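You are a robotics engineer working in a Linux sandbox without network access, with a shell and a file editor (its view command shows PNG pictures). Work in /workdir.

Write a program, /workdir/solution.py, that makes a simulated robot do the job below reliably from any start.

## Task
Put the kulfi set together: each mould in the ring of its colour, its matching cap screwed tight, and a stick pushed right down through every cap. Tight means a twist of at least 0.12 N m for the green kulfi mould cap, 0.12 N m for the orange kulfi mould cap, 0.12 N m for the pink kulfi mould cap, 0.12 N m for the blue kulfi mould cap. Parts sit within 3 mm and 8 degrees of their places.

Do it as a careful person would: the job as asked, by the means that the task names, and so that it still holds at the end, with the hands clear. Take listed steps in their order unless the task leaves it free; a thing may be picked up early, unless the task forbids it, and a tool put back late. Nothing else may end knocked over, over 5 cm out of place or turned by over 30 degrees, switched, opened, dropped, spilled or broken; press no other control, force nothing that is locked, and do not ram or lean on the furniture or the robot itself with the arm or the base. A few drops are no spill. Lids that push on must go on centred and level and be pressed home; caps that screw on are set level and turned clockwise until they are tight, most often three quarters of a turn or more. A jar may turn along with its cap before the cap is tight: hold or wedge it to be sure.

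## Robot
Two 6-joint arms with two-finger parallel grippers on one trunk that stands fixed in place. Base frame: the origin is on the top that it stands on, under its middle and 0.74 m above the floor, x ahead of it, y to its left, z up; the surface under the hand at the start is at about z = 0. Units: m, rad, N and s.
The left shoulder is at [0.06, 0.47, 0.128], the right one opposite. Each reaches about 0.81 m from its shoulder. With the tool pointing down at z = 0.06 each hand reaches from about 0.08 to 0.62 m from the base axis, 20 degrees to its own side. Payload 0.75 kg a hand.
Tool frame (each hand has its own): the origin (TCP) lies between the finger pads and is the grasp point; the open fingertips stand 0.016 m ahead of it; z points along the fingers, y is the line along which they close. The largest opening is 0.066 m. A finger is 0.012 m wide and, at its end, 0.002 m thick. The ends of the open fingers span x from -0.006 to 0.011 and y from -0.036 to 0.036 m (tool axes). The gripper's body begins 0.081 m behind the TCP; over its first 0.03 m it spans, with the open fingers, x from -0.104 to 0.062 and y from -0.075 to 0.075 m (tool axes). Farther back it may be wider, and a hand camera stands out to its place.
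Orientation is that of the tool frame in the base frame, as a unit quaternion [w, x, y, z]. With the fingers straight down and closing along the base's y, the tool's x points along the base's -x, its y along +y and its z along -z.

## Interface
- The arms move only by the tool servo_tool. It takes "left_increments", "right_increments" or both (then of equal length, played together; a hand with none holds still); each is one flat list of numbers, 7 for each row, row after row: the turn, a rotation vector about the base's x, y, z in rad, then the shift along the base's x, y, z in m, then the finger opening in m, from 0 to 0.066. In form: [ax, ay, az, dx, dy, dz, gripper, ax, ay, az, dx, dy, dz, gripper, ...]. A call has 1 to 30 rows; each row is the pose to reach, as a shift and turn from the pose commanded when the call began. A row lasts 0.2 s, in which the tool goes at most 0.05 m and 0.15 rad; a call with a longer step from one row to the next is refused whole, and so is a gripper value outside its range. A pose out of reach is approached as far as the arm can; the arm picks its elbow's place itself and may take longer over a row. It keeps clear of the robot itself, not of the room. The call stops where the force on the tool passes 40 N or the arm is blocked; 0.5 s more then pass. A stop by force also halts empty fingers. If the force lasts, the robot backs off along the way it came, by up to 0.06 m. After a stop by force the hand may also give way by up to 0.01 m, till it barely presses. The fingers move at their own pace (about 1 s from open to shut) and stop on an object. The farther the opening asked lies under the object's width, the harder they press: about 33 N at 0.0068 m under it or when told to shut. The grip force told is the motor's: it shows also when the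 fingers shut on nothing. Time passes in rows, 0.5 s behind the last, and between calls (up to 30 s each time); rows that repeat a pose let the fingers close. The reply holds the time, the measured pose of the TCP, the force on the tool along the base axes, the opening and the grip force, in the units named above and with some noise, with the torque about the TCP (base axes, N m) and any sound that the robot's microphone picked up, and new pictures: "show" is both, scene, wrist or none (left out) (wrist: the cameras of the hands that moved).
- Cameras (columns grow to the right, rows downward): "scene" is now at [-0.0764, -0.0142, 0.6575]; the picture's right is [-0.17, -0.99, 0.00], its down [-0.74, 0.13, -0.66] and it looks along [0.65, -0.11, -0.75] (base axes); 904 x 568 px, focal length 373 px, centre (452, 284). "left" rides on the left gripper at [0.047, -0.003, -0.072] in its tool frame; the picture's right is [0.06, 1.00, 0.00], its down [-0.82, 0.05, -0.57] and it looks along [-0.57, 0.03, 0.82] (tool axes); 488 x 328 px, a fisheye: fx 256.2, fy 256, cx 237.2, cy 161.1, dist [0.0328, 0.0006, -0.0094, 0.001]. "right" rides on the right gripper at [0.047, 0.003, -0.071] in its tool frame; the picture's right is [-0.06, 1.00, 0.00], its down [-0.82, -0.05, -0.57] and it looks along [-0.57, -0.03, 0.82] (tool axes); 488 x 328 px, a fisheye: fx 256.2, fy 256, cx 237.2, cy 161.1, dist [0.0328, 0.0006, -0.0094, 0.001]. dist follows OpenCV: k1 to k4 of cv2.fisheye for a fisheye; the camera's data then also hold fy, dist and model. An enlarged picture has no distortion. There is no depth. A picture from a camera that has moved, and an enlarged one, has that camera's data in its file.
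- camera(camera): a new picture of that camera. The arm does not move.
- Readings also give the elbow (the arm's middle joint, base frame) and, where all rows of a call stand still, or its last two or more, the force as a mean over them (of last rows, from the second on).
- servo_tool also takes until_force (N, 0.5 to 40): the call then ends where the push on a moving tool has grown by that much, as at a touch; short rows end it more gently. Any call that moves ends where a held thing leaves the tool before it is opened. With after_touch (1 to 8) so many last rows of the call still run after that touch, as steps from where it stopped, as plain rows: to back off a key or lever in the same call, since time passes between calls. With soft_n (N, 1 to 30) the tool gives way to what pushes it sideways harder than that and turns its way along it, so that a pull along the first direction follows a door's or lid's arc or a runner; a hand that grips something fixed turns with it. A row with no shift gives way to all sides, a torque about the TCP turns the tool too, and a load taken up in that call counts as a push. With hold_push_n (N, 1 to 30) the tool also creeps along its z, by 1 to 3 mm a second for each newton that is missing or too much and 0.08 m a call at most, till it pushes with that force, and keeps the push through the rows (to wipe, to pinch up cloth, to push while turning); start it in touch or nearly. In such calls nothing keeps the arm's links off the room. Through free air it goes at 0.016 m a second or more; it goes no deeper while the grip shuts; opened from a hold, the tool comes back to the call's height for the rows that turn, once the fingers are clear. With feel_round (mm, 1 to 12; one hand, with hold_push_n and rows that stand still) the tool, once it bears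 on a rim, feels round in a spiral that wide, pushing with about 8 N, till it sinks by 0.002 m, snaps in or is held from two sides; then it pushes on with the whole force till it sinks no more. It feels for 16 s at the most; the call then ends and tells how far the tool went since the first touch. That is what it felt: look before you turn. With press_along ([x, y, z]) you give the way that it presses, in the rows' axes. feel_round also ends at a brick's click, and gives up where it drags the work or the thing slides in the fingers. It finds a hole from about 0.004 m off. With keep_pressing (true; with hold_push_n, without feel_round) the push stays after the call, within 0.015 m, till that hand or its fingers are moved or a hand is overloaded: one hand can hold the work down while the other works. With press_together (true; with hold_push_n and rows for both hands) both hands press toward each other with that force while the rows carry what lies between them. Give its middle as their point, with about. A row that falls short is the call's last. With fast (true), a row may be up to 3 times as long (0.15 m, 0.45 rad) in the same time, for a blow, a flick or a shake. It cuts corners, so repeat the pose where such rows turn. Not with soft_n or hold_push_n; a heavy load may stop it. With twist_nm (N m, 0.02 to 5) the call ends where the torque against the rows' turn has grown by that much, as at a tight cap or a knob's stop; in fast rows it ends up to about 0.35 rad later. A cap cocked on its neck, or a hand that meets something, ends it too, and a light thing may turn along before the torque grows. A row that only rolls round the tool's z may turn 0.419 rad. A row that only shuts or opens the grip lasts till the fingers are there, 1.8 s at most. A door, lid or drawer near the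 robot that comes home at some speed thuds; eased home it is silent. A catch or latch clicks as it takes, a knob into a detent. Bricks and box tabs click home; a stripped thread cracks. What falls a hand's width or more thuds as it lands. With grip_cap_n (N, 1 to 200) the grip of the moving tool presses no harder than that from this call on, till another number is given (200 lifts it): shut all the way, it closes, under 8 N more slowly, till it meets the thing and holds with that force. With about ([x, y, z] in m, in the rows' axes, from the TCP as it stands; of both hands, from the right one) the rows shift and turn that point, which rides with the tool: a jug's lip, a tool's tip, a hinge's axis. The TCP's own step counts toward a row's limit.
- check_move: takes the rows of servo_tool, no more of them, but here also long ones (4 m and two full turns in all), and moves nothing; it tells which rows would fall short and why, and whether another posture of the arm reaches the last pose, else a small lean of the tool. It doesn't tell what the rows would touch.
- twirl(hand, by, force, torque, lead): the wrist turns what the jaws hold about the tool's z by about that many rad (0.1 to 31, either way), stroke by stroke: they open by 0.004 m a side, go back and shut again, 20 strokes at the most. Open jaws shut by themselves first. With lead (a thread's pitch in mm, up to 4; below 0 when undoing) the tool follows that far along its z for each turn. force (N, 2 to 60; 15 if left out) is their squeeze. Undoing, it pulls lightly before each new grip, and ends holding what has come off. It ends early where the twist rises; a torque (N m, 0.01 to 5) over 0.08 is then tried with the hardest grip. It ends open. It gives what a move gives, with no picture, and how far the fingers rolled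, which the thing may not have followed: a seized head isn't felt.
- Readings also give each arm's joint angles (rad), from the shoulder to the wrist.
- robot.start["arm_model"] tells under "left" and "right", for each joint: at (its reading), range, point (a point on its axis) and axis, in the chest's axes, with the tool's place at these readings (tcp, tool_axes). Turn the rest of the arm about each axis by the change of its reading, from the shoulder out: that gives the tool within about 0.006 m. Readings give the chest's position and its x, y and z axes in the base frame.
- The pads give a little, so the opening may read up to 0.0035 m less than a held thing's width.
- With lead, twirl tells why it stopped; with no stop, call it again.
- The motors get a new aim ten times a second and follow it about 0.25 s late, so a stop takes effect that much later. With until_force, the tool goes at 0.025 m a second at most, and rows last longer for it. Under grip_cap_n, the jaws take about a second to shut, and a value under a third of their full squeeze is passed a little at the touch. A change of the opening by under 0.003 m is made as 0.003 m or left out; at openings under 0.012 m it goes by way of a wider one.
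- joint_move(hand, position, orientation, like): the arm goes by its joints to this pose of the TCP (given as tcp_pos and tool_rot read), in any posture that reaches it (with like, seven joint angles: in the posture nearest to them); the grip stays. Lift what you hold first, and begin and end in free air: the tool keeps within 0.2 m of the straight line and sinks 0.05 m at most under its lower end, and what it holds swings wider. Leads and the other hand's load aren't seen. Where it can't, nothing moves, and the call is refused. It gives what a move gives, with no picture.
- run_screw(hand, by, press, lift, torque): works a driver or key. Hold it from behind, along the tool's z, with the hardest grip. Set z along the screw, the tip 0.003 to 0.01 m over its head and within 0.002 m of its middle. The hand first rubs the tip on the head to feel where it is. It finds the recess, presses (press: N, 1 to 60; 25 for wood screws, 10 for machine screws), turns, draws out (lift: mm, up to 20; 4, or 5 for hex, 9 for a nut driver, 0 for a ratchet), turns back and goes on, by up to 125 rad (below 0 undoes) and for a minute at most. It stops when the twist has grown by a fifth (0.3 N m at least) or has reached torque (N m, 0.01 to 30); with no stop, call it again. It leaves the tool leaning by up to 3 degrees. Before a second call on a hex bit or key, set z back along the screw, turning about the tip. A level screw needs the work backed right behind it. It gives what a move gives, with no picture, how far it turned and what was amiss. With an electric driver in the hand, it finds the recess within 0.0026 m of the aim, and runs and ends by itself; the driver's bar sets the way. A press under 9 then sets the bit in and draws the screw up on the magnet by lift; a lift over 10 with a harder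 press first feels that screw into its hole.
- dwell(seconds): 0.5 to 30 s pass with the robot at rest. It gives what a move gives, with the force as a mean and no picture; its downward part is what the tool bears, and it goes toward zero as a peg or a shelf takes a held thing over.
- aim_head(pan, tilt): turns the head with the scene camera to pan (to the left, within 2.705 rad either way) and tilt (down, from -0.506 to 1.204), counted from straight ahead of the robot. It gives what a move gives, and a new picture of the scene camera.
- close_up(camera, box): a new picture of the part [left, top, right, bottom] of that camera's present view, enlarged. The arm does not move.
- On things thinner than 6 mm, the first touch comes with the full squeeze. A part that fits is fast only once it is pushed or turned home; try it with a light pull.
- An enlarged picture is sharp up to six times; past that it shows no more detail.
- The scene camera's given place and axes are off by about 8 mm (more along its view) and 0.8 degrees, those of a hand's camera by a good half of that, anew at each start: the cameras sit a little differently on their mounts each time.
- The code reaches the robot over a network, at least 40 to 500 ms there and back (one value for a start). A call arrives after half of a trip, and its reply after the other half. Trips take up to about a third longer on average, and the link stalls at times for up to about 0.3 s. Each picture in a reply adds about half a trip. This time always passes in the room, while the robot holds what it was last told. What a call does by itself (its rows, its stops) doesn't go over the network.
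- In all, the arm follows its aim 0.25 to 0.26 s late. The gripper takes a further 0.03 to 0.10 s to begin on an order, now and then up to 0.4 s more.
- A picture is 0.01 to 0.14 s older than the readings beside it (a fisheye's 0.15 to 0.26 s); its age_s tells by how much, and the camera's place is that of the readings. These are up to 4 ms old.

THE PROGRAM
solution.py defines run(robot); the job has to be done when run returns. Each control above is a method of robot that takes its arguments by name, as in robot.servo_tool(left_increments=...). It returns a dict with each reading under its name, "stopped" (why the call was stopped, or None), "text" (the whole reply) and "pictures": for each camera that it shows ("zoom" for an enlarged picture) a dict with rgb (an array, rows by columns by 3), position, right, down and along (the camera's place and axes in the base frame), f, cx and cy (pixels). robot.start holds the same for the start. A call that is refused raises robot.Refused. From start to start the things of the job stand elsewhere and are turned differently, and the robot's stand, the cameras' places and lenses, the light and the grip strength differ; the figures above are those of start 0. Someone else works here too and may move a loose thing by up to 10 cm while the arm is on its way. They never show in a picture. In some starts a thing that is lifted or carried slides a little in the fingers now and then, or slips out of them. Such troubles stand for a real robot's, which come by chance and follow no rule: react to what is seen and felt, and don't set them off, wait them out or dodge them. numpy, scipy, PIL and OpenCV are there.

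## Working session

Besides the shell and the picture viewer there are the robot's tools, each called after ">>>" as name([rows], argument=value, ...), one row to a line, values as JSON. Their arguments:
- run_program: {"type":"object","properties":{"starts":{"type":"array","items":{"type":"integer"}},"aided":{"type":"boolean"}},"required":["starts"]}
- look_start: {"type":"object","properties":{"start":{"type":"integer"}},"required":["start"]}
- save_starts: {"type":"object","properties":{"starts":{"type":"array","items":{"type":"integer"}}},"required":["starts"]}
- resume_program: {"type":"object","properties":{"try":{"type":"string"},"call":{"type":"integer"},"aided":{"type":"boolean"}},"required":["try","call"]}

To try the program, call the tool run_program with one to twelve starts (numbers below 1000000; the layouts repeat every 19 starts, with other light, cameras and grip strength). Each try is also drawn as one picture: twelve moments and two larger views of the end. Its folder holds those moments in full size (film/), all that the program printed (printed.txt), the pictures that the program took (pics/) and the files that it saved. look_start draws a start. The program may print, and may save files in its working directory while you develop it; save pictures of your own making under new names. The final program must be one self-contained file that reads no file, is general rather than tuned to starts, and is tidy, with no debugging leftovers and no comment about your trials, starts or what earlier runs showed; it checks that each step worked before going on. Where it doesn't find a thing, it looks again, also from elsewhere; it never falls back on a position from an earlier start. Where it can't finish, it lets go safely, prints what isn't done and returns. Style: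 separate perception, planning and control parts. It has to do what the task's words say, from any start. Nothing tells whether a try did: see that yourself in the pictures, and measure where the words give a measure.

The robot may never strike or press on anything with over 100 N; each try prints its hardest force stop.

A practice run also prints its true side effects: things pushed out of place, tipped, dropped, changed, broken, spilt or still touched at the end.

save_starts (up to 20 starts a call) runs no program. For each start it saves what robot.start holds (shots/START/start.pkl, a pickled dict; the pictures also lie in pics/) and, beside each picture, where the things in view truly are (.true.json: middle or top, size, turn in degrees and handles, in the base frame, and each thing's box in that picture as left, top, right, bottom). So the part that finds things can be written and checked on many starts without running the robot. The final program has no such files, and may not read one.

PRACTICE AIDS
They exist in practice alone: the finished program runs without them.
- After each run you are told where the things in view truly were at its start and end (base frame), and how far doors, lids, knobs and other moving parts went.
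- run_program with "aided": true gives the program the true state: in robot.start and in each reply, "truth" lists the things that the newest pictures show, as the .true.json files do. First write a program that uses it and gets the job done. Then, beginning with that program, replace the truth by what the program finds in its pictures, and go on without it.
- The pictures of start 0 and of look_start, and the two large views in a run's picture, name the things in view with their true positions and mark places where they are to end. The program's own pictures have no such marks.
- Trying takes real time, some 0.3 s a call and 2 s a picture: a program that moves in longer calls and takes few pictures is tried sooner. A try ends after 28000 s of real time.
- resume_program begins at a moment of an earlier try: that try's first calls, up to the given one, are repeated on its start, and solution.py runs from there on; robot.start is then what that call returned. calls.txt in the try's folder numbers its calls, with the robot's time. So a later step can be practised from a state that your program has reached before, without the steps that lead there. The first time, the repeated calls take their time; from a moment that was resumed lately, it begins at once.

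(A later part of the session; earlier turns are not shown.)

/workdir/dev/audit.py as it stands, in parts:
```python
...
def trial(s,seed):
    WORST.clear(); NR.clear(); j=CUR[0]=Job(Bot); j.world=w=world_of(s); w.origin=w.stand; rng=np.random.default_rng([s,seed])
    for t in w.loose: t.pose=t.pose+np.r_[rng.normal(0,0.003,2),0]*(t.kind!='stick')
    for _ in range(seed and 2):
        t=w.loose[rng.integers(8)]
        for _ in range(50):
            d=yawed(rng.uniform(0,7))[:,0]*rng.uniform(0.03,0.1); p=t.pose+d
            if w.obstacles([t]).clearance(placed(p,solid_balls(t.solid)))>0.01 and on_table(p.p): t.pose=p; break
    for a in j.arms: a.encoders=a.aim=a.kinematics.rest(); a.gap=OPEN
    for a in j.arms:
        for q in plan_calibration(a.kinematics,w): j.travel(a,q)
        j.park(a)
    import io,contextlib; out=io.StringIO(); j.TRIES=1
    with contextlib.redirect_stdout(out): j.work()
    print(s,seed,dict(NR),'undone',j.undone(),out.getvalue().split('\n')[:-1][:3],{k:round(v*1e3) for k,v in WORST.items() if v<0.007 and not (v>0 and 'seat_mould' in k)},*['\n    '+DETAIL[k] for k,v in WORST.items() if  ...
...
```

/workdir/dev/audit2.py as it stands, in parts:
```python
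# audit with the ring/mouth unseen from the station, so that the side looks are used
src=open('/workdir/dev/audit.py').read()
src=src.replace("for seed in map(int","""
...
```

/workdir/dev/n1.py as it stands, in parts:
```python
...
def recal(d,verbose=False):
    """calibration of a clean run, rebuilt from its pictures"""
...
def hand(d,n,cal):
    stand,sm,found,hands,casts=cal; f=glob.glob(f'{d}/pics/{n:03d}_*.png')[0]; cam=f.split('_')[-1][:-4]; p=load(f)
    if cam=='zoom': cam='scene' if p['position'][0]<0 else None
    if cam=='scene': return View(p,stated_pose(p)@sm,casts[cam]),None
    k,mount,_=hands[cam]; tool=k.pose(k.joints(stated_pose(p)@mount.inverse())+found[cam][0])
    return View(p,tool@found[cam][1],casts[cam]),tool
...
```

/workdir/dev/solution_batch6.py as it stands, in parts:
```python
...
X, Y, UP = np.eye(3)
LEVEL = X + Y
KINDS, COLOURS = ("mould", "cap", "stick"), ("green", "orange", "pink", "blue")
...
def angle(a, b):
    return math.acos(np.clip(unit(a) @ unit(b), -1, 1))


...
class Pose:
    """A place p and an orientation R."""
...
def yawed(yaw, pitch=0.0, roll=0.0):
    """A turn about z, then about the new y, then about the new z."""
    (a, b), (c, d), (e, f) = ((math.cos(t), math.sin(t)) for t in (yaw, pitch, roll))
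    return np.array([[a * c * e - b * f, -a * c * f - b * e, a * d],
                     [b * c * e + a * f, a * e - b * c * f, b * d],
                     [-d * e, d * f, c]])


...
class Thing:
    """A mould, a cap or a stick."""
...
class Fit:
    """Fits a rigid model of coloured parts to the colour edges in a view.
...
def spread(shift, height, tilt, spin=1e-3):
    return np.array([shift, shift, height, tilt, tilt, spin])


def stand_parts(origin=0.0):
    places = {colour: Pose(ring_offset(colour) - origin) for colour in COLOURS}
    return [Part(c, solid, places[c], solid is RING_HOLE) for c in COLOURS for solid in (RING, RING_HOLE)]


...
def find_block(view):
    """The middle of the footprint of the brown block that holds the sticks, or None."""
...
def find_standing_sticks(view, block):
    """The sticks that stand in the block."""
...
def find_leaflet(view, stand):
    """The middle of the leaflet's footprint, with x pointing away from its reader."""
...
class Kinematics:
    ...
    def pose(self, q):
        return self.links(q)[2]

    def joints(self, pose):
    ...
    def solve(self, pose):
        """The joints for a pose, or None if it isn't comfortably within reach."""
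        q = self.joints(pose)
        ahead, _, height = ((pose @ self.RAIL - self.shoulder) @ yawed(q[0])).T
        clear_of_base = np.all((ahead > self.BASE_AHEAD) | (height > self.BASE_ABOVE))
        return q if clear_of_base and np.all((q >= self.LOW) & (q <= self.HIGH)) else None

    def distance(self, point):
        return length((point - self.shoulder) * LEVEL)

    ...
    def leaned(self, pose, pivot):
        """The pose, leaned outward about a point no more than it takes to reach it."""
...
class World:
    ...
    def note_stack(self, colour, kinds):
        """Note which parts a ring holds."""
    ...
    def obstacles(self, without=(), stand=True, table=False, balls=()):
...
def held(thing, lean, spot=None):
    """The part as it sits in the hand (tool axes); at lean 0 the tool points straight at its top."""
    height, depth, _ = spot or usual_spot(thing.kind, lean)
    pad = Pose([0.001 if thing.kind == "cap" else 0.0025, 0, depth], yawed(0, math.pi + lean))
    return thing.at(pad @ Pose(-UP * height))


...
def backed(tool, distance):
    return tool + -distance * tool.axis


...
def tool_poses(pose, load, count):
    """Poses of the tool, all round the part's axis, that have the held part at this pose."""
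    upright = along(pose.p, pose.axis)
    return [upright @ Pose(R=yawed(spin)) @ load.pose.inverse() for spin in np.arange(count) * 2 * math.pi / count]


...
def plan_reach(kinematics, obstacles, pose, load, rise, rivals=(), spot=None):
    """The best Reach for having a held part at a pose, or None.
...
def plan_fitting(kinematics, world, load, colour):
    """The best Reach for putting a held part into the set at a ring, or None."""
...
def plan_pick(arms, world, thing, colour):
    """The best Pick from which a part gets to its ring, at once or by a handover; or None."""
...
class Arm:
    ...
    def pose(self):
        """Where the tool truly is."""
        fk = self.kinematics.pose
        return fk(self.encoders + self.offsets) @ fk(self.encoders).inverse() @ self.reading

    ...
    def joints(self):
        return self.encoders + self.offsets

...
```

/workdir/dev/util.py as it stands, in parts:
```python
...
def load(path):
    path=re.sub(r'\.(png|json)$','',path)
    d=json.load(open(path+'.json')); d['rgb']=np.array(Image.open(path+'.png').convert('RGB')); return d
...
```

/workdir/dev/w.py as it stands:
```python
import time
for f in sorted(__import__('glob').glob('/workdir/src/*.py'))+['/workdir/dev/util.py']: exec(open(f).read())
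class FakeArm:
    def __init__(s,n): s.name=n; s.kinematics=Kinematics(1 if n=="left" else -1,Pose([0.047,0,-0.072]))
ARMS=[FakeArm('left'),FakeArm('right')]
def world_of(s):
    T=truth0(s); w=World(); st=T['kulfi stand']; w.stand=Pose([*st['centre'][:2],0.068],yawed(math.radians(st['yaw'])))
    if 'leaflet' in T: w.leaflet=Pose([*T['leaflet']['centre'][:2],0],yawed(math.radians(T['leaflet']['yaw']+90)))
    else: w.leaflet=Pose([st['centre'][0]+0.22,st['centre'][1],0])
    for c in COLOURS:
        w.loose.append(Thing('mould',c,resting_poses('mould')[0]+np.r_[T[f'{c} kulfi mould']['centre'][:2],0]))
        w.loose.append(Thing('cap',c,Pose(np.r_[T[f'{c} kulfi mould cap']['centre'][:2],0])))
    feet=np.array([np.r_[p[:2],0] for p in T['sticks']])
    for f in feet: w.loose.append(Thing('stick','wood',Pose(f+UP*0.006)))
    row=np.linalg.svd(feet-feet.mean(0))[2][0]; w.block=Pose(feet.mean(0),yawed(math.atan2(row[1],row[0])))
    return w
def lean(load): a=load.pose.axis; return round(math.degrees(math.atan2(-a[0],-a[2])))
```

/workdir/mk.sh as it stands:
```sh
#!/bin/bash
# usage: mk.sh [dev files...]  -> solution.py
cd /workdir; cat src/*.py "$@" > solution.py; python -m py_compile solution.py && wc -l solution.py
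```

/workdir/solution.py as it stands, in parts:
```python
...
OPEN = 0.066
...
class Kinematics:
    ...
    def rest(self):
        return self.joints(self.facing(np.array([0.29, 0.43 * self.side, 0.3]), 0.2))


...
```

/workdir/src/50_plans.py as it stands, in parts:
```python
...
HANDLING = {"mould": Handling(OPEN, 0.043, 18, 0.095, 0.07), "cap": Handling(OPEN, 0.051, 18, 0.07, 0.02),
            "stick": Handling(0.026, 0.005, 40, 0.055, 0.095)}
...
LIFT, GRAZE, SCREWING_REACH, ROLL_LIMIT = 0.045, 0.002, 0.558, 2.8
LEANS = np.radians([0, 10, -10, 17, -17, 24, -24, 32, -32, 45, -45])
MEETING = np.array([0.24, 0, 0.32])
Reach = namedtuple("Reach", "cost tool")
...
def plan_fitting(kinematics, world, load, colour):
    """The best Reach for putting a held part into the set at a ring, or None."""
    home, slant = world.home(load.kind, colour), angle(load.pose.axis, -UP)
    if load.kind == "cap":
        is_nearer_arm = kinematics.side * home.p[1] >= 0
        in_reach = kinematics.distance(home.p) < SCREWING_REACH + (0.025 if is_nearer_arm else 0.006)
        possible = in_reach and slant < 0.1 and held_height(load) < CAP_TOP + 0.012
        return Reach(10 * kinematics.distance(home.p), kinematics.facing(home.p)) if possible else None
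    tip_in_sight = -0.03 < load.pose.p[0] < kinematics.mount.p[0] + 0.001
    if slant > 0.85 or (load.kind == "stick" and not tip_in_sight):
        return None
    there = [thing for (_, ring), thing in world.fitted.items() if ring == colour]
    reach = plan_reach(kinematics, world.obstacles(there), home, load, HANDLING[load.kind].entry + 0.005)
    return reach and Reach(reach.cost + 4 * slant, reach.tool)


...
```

```bash
cd /workdir; python --version; python - <<'EOF'
import symtable,builtins,dis,types
s=open('/workdir/solution.py').read(); g={}; c=compile(s,'s','exec'); exec(c,g)
def walk(tb):
    for x in tb.get_symbols():
        if x.is_global() and x.is_referenced() and x.get_name() not in g and not hasattr(builtins,x.get_name()): print('symtable',x.get_name(),tb.get_name(),tb.get_lineno())
    for k in tb.get_children(): walk(k)
walk(symtable.symtable(s,'s','exec'))
def w2(co):
    for i in dis.get_instructions(co):
        if i.opname=='LOAD_GLOBAL' and i.argval not in g and not hasattr(builtins,i.argval): print('really undefined',i.argval,co.co_name)
    for k in co.co_consts:
        if isinstance(k,types.CodeType): w2(k)
w2(c)
EOF
cat src/40_kinematics.py; ls runs/038_start196/pics/*.png | xargs -n1 basename | sort -n | tr '\n' ' ' | sed 's/.png//g' | cut -c1-3500
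```

```text
Python 3.13.15
symtable x top 0
symtable y top 0
symtable height top 0

# ======================================================================================
# Planning: the arms and the room
# ======================================================================================

OPEN = 0.066
SHOULDER = np.eye(6)[1]
FINGERTIP = 0.016
FINGER_CORNERS = np.array([[0.0075, -0.0336, FINGERTIP], [0.0075, 0.0336, FINGERTIP]])


class Kinematics:
    """One arm's waist, shoulder, elbow, forearm roll, wrist pitch and wrist roll, and its camera's mount."""

    UPPER_ARM, CROOK, FOREARM, HAND = math.hypot(0.0595, 0.3), math.atan2(0.0595, 0.3), 0.3, 0.2
    LOW = np.array([-2.9, -1.7, 0.48, -2.8, 0.2, -2.86])
    HIGH = np.array([2.9, 1.17, 2.95, 2.8, 2.08, 2.86])
    # The corners of the gripper's rail, and the room round the shoulder that they have to keep out of.
    RAIL = np.array([(x, y, -0.085) for x in (-0.025, 0.035) for y in (-0.075, 0.075)])
    BASE_AHEAD, BASE_ABOVE = 0.125, 0.08

    def __init__(self, side, mount):
        self.side, self.shoulder, self.mount = side, np.array([0.06, 0.47 * side, 0.128]), mount

    def links(self, q):
        """The elbow, the wrist and the pose of the tool."""
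        elbow = self.shoulder + yawed(q[0], q[1] + self.CROOK)[:, 2] * self.UPPER_ARM
        forearm = yawed(q[0], q[1] + q[2])
        wrist = elbow + forearm[:, 2] * self.FOREARM
        R = forearm @ yawed(*q[3:])
        return elbow, wrist, Pose(wrist + R[:, 2] * self.HAND, R)

    def pose(self, q):
        return self.links(q)[2]

    def joints(self, pose):
        wrist = pose.p - pose.axis * self.HAND - self.shoulder
        a, b = self.UPPER_ARM, self.FOREARM
        bend = math.acos(np.clip((wrist @ wrist - a * a - b * b) / (2 * a * b), -1, 1))
        waist = heading(wrist)
        upper = angle(wrist, UP) - math.atan2(b * math.sin(bend), a + b * math.cos(bend))
        M = yawed(waist, upper + bend).T @ pose.R
        return np.array([waist, upper - self.CROOK, bend + self.CROOK, math.atan2(M[1, 2], M[0, 2]),
                         angle(M[:, 2], UP), math.atan2(M[2, 1], -M[2, 0])])

    def solve(self, pose):
        """The joints for a pose, or None if it isn't comfortably within reach."""
        q = self.joints(pose)
        ahead, _, height = ((pose @ self.RAIL - self.shoulder) @ yawed(q[0])).T
        clear_of_base = np.all((ahead > self.BASE_AHEAD) | (height > self.BASE_ABOVE))
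        return q if clear_of_base and np.all((q >= self.LOW) & (q <= self.HIGH)) else None

    def distance(self, point):
        return length((point - self.shoulder) * LEVEL)

    def outward(self, point):
        return unit((point - self.shoulder) * LEVEL)

    def facing(self, point, lean=0.0, roll=0.0):
        """The tool at a point, pointing down and leaning away from the shoulder."""
        return Pose(point, yawed(heading(self.outward(point)), math.pi - lean, roll))

    def leaned(self, pose, pivot):
        """The pose, leaned outward about a point no more than it takes to reach it."""
        sideways = np.cross(self.outward(pivot), UP)
        for lean in np.radians(np.arange(0, 40, 0.5)):
            R = turn(sideways * lean)
            tilted = Pose(pivot + R @ (pose.p - pivot), R @ pose.R)
            q = self.joints(tilted)
            if q[2] >= self.LOW[2] and q[4] <= self.HIGH[4]:
                return tilted
        raise Setback("a place is out of reach")

    def jacobian(self, q, point):
        """How a point that rides with the tool moves with each joint."""
        return np.stack([(self.pose(q + 1e-5 * d) @ point - self.pose(q) @ point) / 1e-5 for d in np.eye(6)], 1)

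    def rest(self):
        return self.joints(self.facing(np.array([0.29, 0.43 * self.side, 0.3]), 0.2))


# Bodies are rows of balls: x, y, z and radius.
HAND_BODY = np.array([(x, y, -0.094, 0.02) for x in (-0.016, 0.016) for y in (-0.058, -0.03, 0, 0.03, 0.058)]
                     + [(0.047, 0, -0.082, 0.019), (-0.06, 0, -0.115, 0.025), (-0.092, 0, -0.112, 0.03),
                        (-0.095, 0, -0.135, 0.03), (0, 0, -0.135, 0.042), (0, 0, -0.19, 0.04)])


def finger_balls(opening):
    return np.array([(0.0025 + sx * (0.004 + 0.13 * s), sy * (opening / 2 + 0.002 + 0.25 * s),
                      FINGERTIP - 0.003 - s, 0.003 + 0.25 * s)
                     for s in (0, 0.008, 0.018, 0.03, 0.045, 0.062) for sx in (-1, 1) for sy in (-1, 1)])


def solid_balls(solid):
    return np.array([(0, 0, h0 + (h1 - h0) * f, r0 + (r1 - r0) * f) for r0, h0, r1, h1 in solid
                     for f in np.linspace(0, 1, 2 + int((h1 - h0) / 0.015))])


def placed(pose, balls):
    return np.c_[pose @ balls[:, :3], balls[:, 3]]


def hand_balls(opening, load=None):
    """The hand in tool axes; `load` is a Thing whose pose is given in those axes."""
    carried = [placed(load.pose, solid_balls(load.solid))] if load else []
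    return np.concatenate([HAND_BODY, finger_balls(opening)] + carried)


def lowest(balls):
    return (balls[:, 2] - balls[:, 3]).min()


def arm_balls(kinematics, q, hand):
    elbow, wrist, tool = kinematics.links(q)
    crook = kinematics.shoulder + yawed(q[0], q[1])[:, 2] * kinematics.UPPER_ARM * math.cos(kinematics.CROOK)
    return np.concatenate([placed(tool, hand), np.c_[[*np.linspace(wrist, elbow, 6)[1:], crook], np.full(6, 0.04)]])


def separation(a, b):
    return (np.linalg.norm(a[:, None, :3] - b[None, :, :3], axis=-1) - a[:, None, 3] - b[None, :, 3]).min()


class Obstacles:
    """Boxes with rounded upright edges, each as (pose, half sizes, rounding)."""

    def __init__(self, shapes):
        self.p = np.array([pose.p for pose, _, _ in shapes])
        self.R = np.array([pose.R for pose, _, _ in shapes])
        self.half = np.array([half for _, half, _ in shapes])[:, None]
        self.rounding = np.array([rounding for _, _, rounding in shapes])[:, None]

    def clearance(self, balls):
        out = np.abs((balls[None, :, :3] - self.p[:, None]) @ self.R) - self.half
        aside = np.linalg.norm(np.maximum(out[..., :2], 0), axis=-1) - self.rounding
        apart = np.hypot(np.maximum(aside, 0), np.maximum(out[..., 2], 0))
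        return (apart + np.minimum(np.maximum(aside, out[..., 2]), 0) - balls[:, 3]).min()


def pillar(pose, radius, bottom, top):
    return pose @ Pose(UP * (bottom + top) / 2), (0, 0, (top - bottom) / 2), radius


class World:
    """What is known of the table: the stand, the leaflet, the stick block and the parts.

    `fitted` holds the parts that were put into the set, by kind and ring; `done` names those
    of them that were checked to be home. `missed` are the tool's poses in grasps that failed.
    """

    def __init__(self):
        self.stand = self.origin = self.leaflet = self.block = None
        self.loose, self.fitted, self.done, self.missed = [], {}, set(), []

    def ring(self, colour):
        return self.stand @ ring_offset(colour)

    def home(self, kind, colour):
        """The pose of a part in the finished set."""
        return Pose(self.ring(colour) + UP * (HOME_HEIGHT[kind] - STAND_TOP))

    def move_stand(self, pose):
        """Note where the stand is now; what is fitted in it has gone along."""
        if not self.origin or length(pose.p - self.stand.p) > 0.05:
            self.origin = pose
        for thing in self.fitted.values():
            thing.pose = pose @ self.stand.inverse() @ thing.pose
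        self.stand = pose

    def is_mirage(self, eye, thing):
        """Whether what looks like a part is a drawing on the leaflet or a bit of the stick block."""
        if self.leaflet:
            x, y, z = np.abs(self.leaflet.inverse() @ np.linspace(thing.middle, eye, 200)).T
            if np.any((y < LEAFLET_WIDTH / 2) & (x / LEAFLET_FOOT + z / LEAFLET_HEIGHT < 1)):
                return True
        on_block = self.block and np.all(np.abs(self.block.inverse() @ thing.middle)[:2] < (0.085, 0.035))
        return bool(on_block) and thing.kind != "stick"

    def add(self, thing):
        """Note a loose part, unless it is known already or all of its kind are accounted for."""
        alike = [other for other in [*self.loose, *self.fitted.values()] if other.serves(thing.kind, thing.colour)]
        known = any(length(other.middle - thing.middle) < 0.02 for other in alike)
        if not known and len(alike) < (len(COLOURS) if thing.kind == "stick" else 1):
            self.loose.append(thing)

    def note_stack(self, colour, kinds):
        """Note which parts a ring holds."""
        for kind in KINDS:
            if kind in kinds:
                part = Thing(kind, "wood" if kind == "stick" else colour, self.home(kind, colour))
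                self.fitted.setdefault((kind, colour), part)
            else:
                self.fitted.pop((kind, colour), None)
                self.done.discard((kind, colour))

    def has_failed_twice(self, tool):
        return sum(length(tool.p - miss.p) < 0.02 and angle(tool.axis, miss.axis) < 0.1 for miss in self.missed) > 1

    def without(self, thing):
        rest = copy.copy(self)
        rest.loose = [other for other in self.loose if other is not thing]
        return rest

    def obstacles(self, without=(), stand=True, table=False, balls=()):
        shapes = [pillar(Pose(), 0.055, 0, 0.06), pillar(Pose(-X * 0.01), 0.035, 0, 0.7),
                  (Pose([0.3, TABLE[1, 1] + 0.1, 0.5]), (1, 0.1, 1), 0)]
        shapes += [pillar(Pose(ball[:3]), ball[3], -ball[3], ball[3]) for ball in balls]
        for side in (-1, 1):
            base = Pose([0.06, 0.47 * side, 0])
            shapes += [pillar(base, 0.11, 0, 0.015), pillar(base, 0.075, 0, 0.17)]
        if table:
            shapes.append((Pose(-UP), (2, 2, 1), 0))
        if stand and self.stand:
            shapes += [(self.stand + -UP * STAND_TOP / 2, (*STAND_HALF_SIDES, STAND_TOP / 2), 0),
                       (self.stand + -UP * (STAND_TOP - 0.003), (0.176, 0.056, 0.003), 0)]
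        if self.leaflet:
            slope = np.array([LEAFLET_FOOT, 0, LEAFLET_HEIGHT])
            for way in (0, math.pi):
                face = self.leaflet @ Pose(R=yawed(way)) @ along(slope / 2 - X * LEAFLET_FOOT, slope)
                shapes.append((face, (0.015, LEAFLET_WIDTH / 2 + 0.005, length(slope) / 2), 0))
        if self.block:
            shapes.append((self.block + UP * 0.018, (0.077, 0.027, 0.018), 0))
        for thing in [*self.loose, *self.fitted.values()]:
            if thing not in without:
                shapes += [pillar(thing.pose, max(r0, r1), h0, h1) for r0, h0, r1, h1 in thing.solid]
        return Obstacles(shapes)


# All joints move at once or, for a detour, these move before the others.
LEADING_JOINTS = [(0, 0, 0, 0, 0, 0), (1, 1, 1, 0, 0, 0), (0, 0, 0, 1, 1, 1), (1, 0, 0, 0, 0, 0), (0, 1, 1, 1, 1, 1)]
ROUTE_HEIGHTS = (0, 0.16, 0.2, 0.25, 0.31, 0.37)


def plan_route(kinematics, obstacles, start, goal, hand):
    """Joint waypoints from start to goal that rise over whatever is in the way, or go round it."""
    ends = [(kinematics.pose(q).p, obstacles.clearance(arm_balls(kinematics, q, hand))) for q in (start, goal)]

    def slack(q):
        here = kinematics.pose(q).p
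        needed = min([0.04] + [clear - 0.004 + 0.25 * length(here - end) for end, clear in ends])
        return obstacles.clearance(arm_balls(kinematics, q, hand)) - needed

    def swung_up(q, height):
        """Lifted by the shoulder, and by the elbow once the upper arm would lean far back."""
        tool = kinematics.pose(q)
        rise, lever = max(height - lowest(placed(tool, hand)), 0), kinematics.distance(tool.p)
        shoulder = min(rise / lever, 0.7, max(q[1] + 0.2, 0))
        elbow = min((rise - shoulder * lever) / kinematics.FOREARM, 0.7) if shoulder < 0.7 else 0
        lifted = q + [0, -shoulder, -elbow, 0, elbow * math.cos(q[3]), 0]
        return np.clip(lifted, np.minimum(q, kinematics.LOW), np.maximum(q, kinematics.HIGH))

    def straight_up(q, height):
        """Lifted without swinging outward, as far as the arm can do that."""
        tool = kinematics.pose(q)
        rise = max(height - lowest(placed(tool, hand)), 0)
        lifts = (kinematics.solve(tool + UP * rise * share) for share in (1, 0.8, 0.6, 0.4))
        return next((lifted for lifted in lifts if lifted is not None and np.abs(lifted - q).max() < 1), q)

    best = (-np.inf, None)
    for leading, raised, height in itertools.product(LEADING_JOINTS, (swung_up, straight_up), ROUTE_HEIGHTS):
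        up, over = raised(start, height), raised(goal, height)
        detour = [np.where(leading, over, up)] if any(leading) else []
        corners = [start, up, *detour, over, goal]
        if all(kinematics.solve(kinematics.pose(q)) is not None for q in detour):
            worst = min(slack(q) for a, b in zip(corners, corners[1:])
                        for q in np.linspace(a, b, 2 + int(np.abs(b - a) @ [20, 20, 12, 8, 8, 5])))
            best = max(best, (worst - 0.005 * len(detour), corners[1:]), key=lambda entry: entry[0])
        if best[0] >= -0.005 * len(detour):
            break
    return best[1]
000_left 000_right 000_scene 009_scene 010_scene 011_scene 012_zoom 018_left 023_left 028_left 033_left 038_left 046_right 051_right 056_right 061_right 066_right 070_zoom 071_scene 076_right 091_zoom 092_scene 097_right 100_right 107_right 112_right 125_left 128_left 136_left 140_left 145_right 148_right 155_right 162_right 172_zoom 173_scene 177_left 181_left 186_left 191_left 195_right 198_right 205_right 211_right 221_zoom 222_scene 226_left 229_left 235_left 239_left 243_right 247_right 253_right 260_right 269_zoom 270_scene 274_right 277_right 283_right 288_right 292_left 295_left 301_left 308_left 320_zoom 321_scene 325_left 328_left 334_left 339_left 349_right 352_right 358_right 362_right 366_right 373_right 416_zoom 417_scene 422_right 425_right 430_right 434_right 445_right 448_right 453_right 457_right 461_right 468_right 517_zoom 518_scene 523_right 526_right 531_right 535_right 539_right 545_right 594_zoom 595_scene 599_left 602_left 607_left 611_left 622_right 625_right 630_right 634_right 638_right 647_right 648_zoom 649_scene 653_right 660_right 663_right 668_right 672_right 676_right 685_right 733_zoom 734_scene 739_right 742_right 748_right 752_zoom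 755_zoom 768_zoom 769_scene 773_right 776_right 781_right 785_zoom 788_zoom 801_zoom 802_scene 806_right 809_right 814_right 818_zoom 821_zoom 834_zoom 835_scene 840_left 843_left 848_left 856_zoom 857_scene 862_left 865_left 870_left 878_zoom 879_scene 884_left 887_left 894_left 902_zoom 903_scene 908_left 911_left 916_left 924_zoom 925_scene 927_zoom 928_scene 933_left 936_left 941_left 949_zoom 950_scene 955_left 958_left 963_left 971_zoom 972_scene 977_left 980_left 985_left 993_zoom 994_scene 999_left 1002_left 1007_left 1015_zoom 1016_scene 1018_zoom 1019_scene 1024_left 1027_left 1032_left 1040_zoom 1041_scene 1046_left 1049_left 1054_left 1062_zoom 1063_scene 1068_left 1071_left 1077_left 1085_zoom 1086_scene 1091_left 1094_left 1099_left 1107_zoom 1108_scene 1110_zoom 1111_scene 1116_left 1119_left 1124_left 1132_zoom 1133_scene 1138_left 1141_left 1146_left 1154_zoom 1155_scene 1160_left 1163_left 1168_left 1176_zoom 1177_scene 1182_left 1185_left 1190_left 1198_zoom 1199_scene 1201_zoom 1202_scene 1207_left 1210_left 1215_left 1223_zoom 1224_scene 1229_left 1232_left 1237_left 1245_zoom 1246_scene 1251_left 1254_left 1259_left 1267_zoom 1268_scene 1273_left 1276_left 1281_left 1289_zoom 1290_scene 1292_zoom 1293_scene 1298_left 1301_left 1306_left 1314_zoom 1315_scene 1320_left 1323_left 1328_left 1336_zoom 1337_scene 1342_left 1345_left 1350_left 1358_zoom 1359_scene 1364_left 1367_left 1374_left 1382_zoom 1383_scene 1385_zoom 1386_scene 
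```

View /workdir/runs/038_start196/film.png

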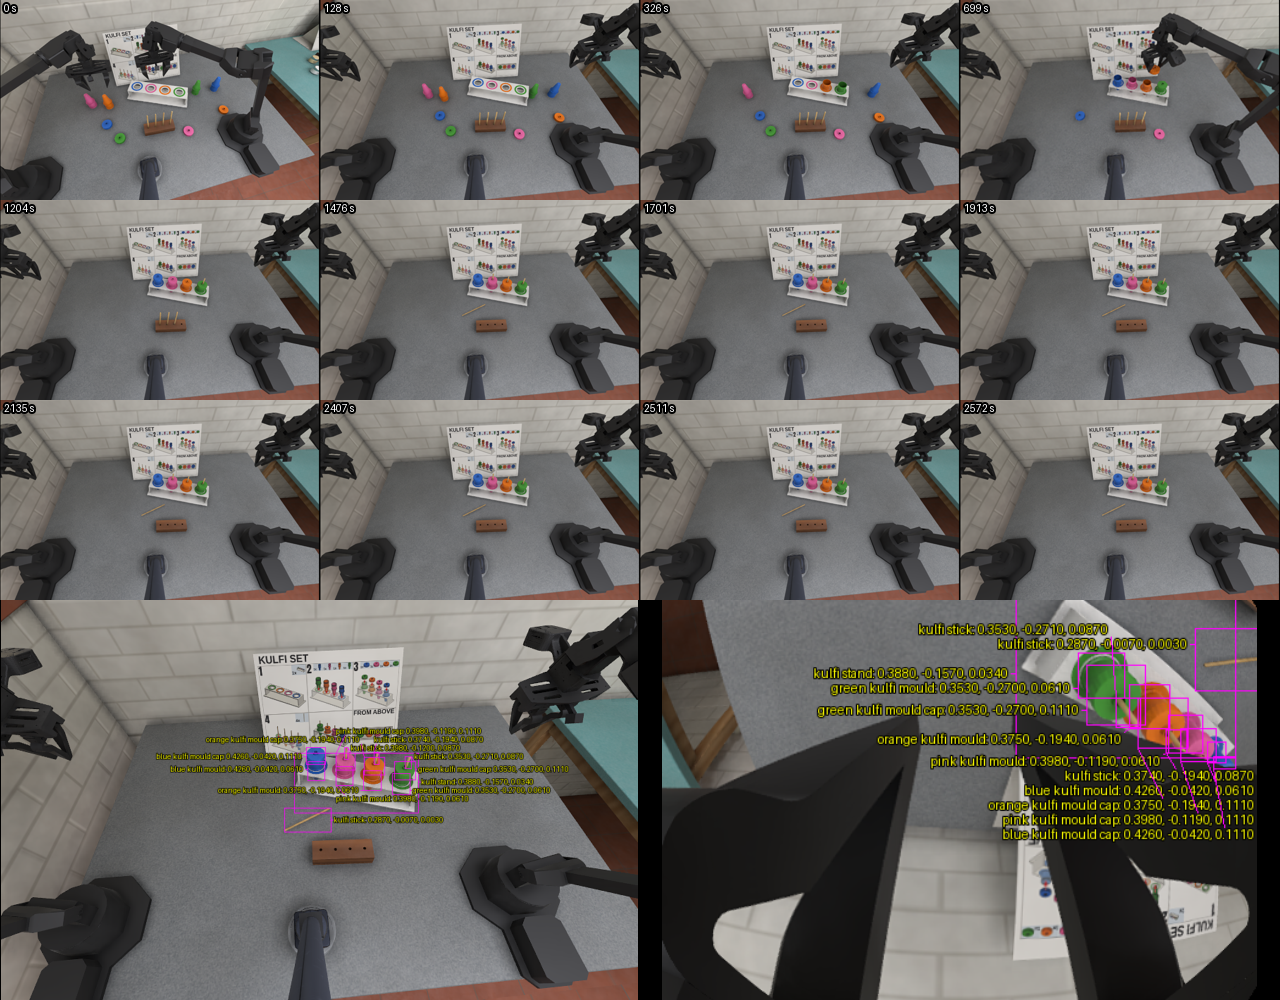

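```bash
cd /workdir; cat > dev/o3.py <<'EOF'
exec(open('/workdir/dev/n1.py').read().split("if __name__")[0])
d='runs/038_start196'; cal=recal(d); stand,sm,found,hands,casts=cal
print(stand.p,[(n,found[n][1].p) for n in found])
for a in ARMS: a.kinematics.mount=found[a.name][1]
v,_=hand(d,834,cal); w=world_of(196); w.loose=[]
w.stand=Fit(v,stand_parts(),Pose([0.388,-0.157,0.068],yawed(math.radians(72))),spread(0.02,1e-6,1e-6,0.05),0.015).pose
v,_=hand(d,835,cal); w.leaflet=find_leaflet(v,w.stand); w.block=find_block(v); print(w.stand.p,w.leaflet.p,w.block.p)
for c in COLOURS: w.note_stack(c,KINDS if c!='blue' else KINDS[:2])
w.loose=find_standing_sticks(v,w.block); st=w.loose[0]; print([s.middle for s in w.loose])
pickle.dump(0,open('/tmp/x','wb'))
home=w.home('stick','blue'); there=[t for (_,r),t in w.fitted.items() if r=='blue']
for a in ARMS:
    k=a.kinematics; print(a.name,'dist',k.distance(home.p))
    for l in (0,10,14,17,20,24,32):
        ld=held(st,math.radians(l)); r=plan_reach(k,w.obstacles(there),home,ld,0.1); f=plan_fitting(k,w,ld,'blue')
        print('  lean',l,'tip x',round(ld.pose.p[0],4),'reach',r and round(r.cost,2),'fitting',bool(f))
print('pick',plan_pick(ARMS,w,st,'blue'))
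EOF
time python dev/o3.py
```

```text
[ 0.3784 -0.1242  0.068 ] [('left', array([ 0.0505, -0.0028, -0.079 ])), ('right', array([ 0.0355, -0.0015, -0.0624]))]
[ 0.3867 -0.1555  0.068 ] [ 0.62  -0.096  0.   ] [ 0.1751 -0.0891  0.    ]
[array([ 0.1794, -0.0376,  0.0785])]
left dist 0.6263418822170937
  lean 0 tip x 0.0025 reach None fitting False
  lean 10 tip x 0.0242 reach None fitting False
  lean 14 tip x 0.0327 reach None fitting False
  lean 17 tip x 0.039 reach None fitting False
  lean 20 tip x 0.0453 reach None fitting False
  lean 24 tip x 0.0533 reach None fitting False
  lean 32 tip x 0.0687 reach 0.19 fitting False
right dist 0.5616561441595053
  lean 0 tip x 0.0025 reach None fitting False
  lean 10 tip x 0.0242 reach None fitting False
  lean 14 tip x 0.0327 reach None fitting False
  lean 17 tip x 0.039 reach 0.0 fitting False
  lean 20 tip x 0.0453 reach 0.0 fitting False
  lean 24 tip x 0.0533 reach 0.0 fitting False
  lean 32 tip x 0.0687 reach 0.43 fitting False
pick None
real	0m7.213s
user	0m7.081s
sys	0m0.233s
```

```bash
cd /workdir; cat > dev/o4.py <<'EOF'
exec(open('/workdir/dev/w.py').read())
k=ARMS[1].kinematics; st=Thing('stick','wood',Pose())
for dist in (0.53,0.545,0.555,0.562,0.57,0.58):
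    home=Pose(k.shoulder*LEVEL+yawed(0.86)[:,0]*dist+UP*0.013); out=[]
    for l in (10,13,17):
        ld=held(st,math.radians(l)); tools=[t for t in tool_poses(home,ld,36) if k.solve(t) is not None]
        if not tools: out.append(f'{l}: none'); continue
        tool=max(tools,key=lambda t:k.joints(t)[2])
        rise=max(r for r in np.arange(0,0.13,0.005) if k.solve(tool+UP*r) is not None)
        tilts=[round(math.degrees(angle(k.leaned(tool+UP*r,home.p+UP*r).axis,tool.axis)),1) for r in (0.076,0.0955,0.1085,0.1245)]
        out.append(f'{l}: rise {rise:.3f} back {k.solve(backed(tool,0.055)) is not None} tilt {tilts}')
    print(dist,' | '.join(out))
EOF
python dev/o4.py
```

```text
0.53 10: rise 0.120 back True tilt [0.0, 0.0, 0.0, 0.5] | 13: rise 0.125 back True tilt [0.0, 0.0, 0.0, 0.0] | 17: rise 0.125 back True tilt [0.0, 0.0, 0.0, 0.0]
0.545 10: rise 0.095 back True tilt [0.0, 0.0, 1.5, 3.0] | 13: rise 0.115 back True tilt [0.0, 0.0, 0.0, 1.0] | 17: rise 0.125 back True tilt [0.0, 0.0, 0.0, 0.0]
0.555 10: rise 0.080 back True tilt [0.0, 1.5, 3.0, 4.5] | 13: rise 0.100 back True tilt [0.0, 0.0, 1.0, 2.5] | 17: rise 0.125 back True tilt [0.0, 0.0, 0.0, 0.0]
0.562 10: rise 0.065 back True tilt [1.0, 2.5, 4.0, 5.5] | 13: rise 0.085 back True tilt [0.0, 1.0, 2.0, 3.5] | 17: rise 0.115 back True tilt [0.0, 0.0, 0.0, 1.0]
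0.57 10: rise 0.050 back True tilt [2.0, 4.0, 5.5, 7.0] | 13: rise 0.075 back True tilt [0.5, 2.0, 3.5, 5.0] | 17: rise 0.100 back True tilt [0.0, 0.0, 1.0, 2.5]
0.58 10: rise 0.030 back False tilt [4.0, 5.5, 7.0, 8.5] | 13: rise 0.055 back True tilt [2.0, 3.5, 5.0, 6.5] | 17: rise 0.085 back True tilt [0.0, 1.0, 2.5, 4.0]
```

```bash
cd /workdir; python - <<'EOF'
p='src/50_plans.py'; s=open(p).read()
def sub(a,b):
    global s
    assert s.count(a)==1,a; s=s.replace(a,b)
sub("LEANS = np.radians([0, 10, -10, 17, -17,","LEANS = np.radians([0, 10, -10, 13, 17, -17,")
sub('''    """The best Reach for putting a held part into the set at a ring, or None."""
''','''    """The best Reach for putting a held part into the set at a ring, or None.

    Where the arm can't bring a stick high enough upright, the stick may enter its hole at a slight tilt.
    """
''')
sub('''    there = [thing for (_, ring), thing in world.fitted.items() if ring == colour]
    reach = plan_reach(kinematics, world.obstacles(there), home, load, HANDLING[load.kind].entry + 0.005)
    return reach and Reach(reach.cost + 4 * slant, reach.tool)
''','''    obstacles = world.obstacles([thing for (_, ring), thing in world.fitted.items() if ring == colour])
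    for shortfall in (0, 0.025) if load.kind == "stick" else (0,):
        reach = plan_reach(kinematics, obstacles, home, load, HANDLING[load.kind].entry + 0.005 - shortfall)
        if reach:
            return Reach(reach.cost + 4 * slant + 80 * shortfall, reach.tool)
    return None
''')
open(p,'w').write(s)
a=open('dev/audit.py').read().replace("for a in j.arms: a.encoders=a.aim=a.kinematics.rest(); a.gap=OPEN","for a in j.arms: a.encoders=a.aim=a.kinematics.rest(); a.gap=OPEN; a.kinematics.mount.p[0]=float(os.environ.get('MX',0.047))")
open('dev/audit.py','w').write(a)
EOF
sed -i 's/for l in (0,10,14,17,20,24,32)/for l in (10,11,13,15,17)/' dev/o3.py
(MX=0.0355 timeout 130 python dev/audit.py '(6,3,16)' 0 > /tmp/a1.txt 2>&1 &)
python dev/o3.py | tail -7; MX=0.047 timeout 100 python dev/audit.py '(6,7)' 0; sleep 8; cat /tmp/a1.txt; ./mk.sh; awk 'length>122' solution.py; cp solution.py dev/solution_batch7.py
```

```text
right dist 0.5616561441595053
  lean 10 tip x 0.0242 reach None fitting False
  lean 11 tip x 0.0264 reach None fitting True
  lean 13 tip x 0.0306 reach None fitting True
  lean 15 tip x 0.0349 reach 0.65 fitting True
  lean 17 tip x 0.039 reach 0.0 fitting False
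pick Pick(cost=np.float64(3.6650651130049807), arm=<__main__.FakeArm object at 0x7f235619a0d0>, tool=<__main__.Pose object at 0x7f2355afdd30>, spot=None)
6 0 {3: 72, 't': 1.7, 4: 1} undone [] [] {}
6 0 {3: 72, 't': 1.9, 4: 1} undone [] [] {}
2189 solution.py
```

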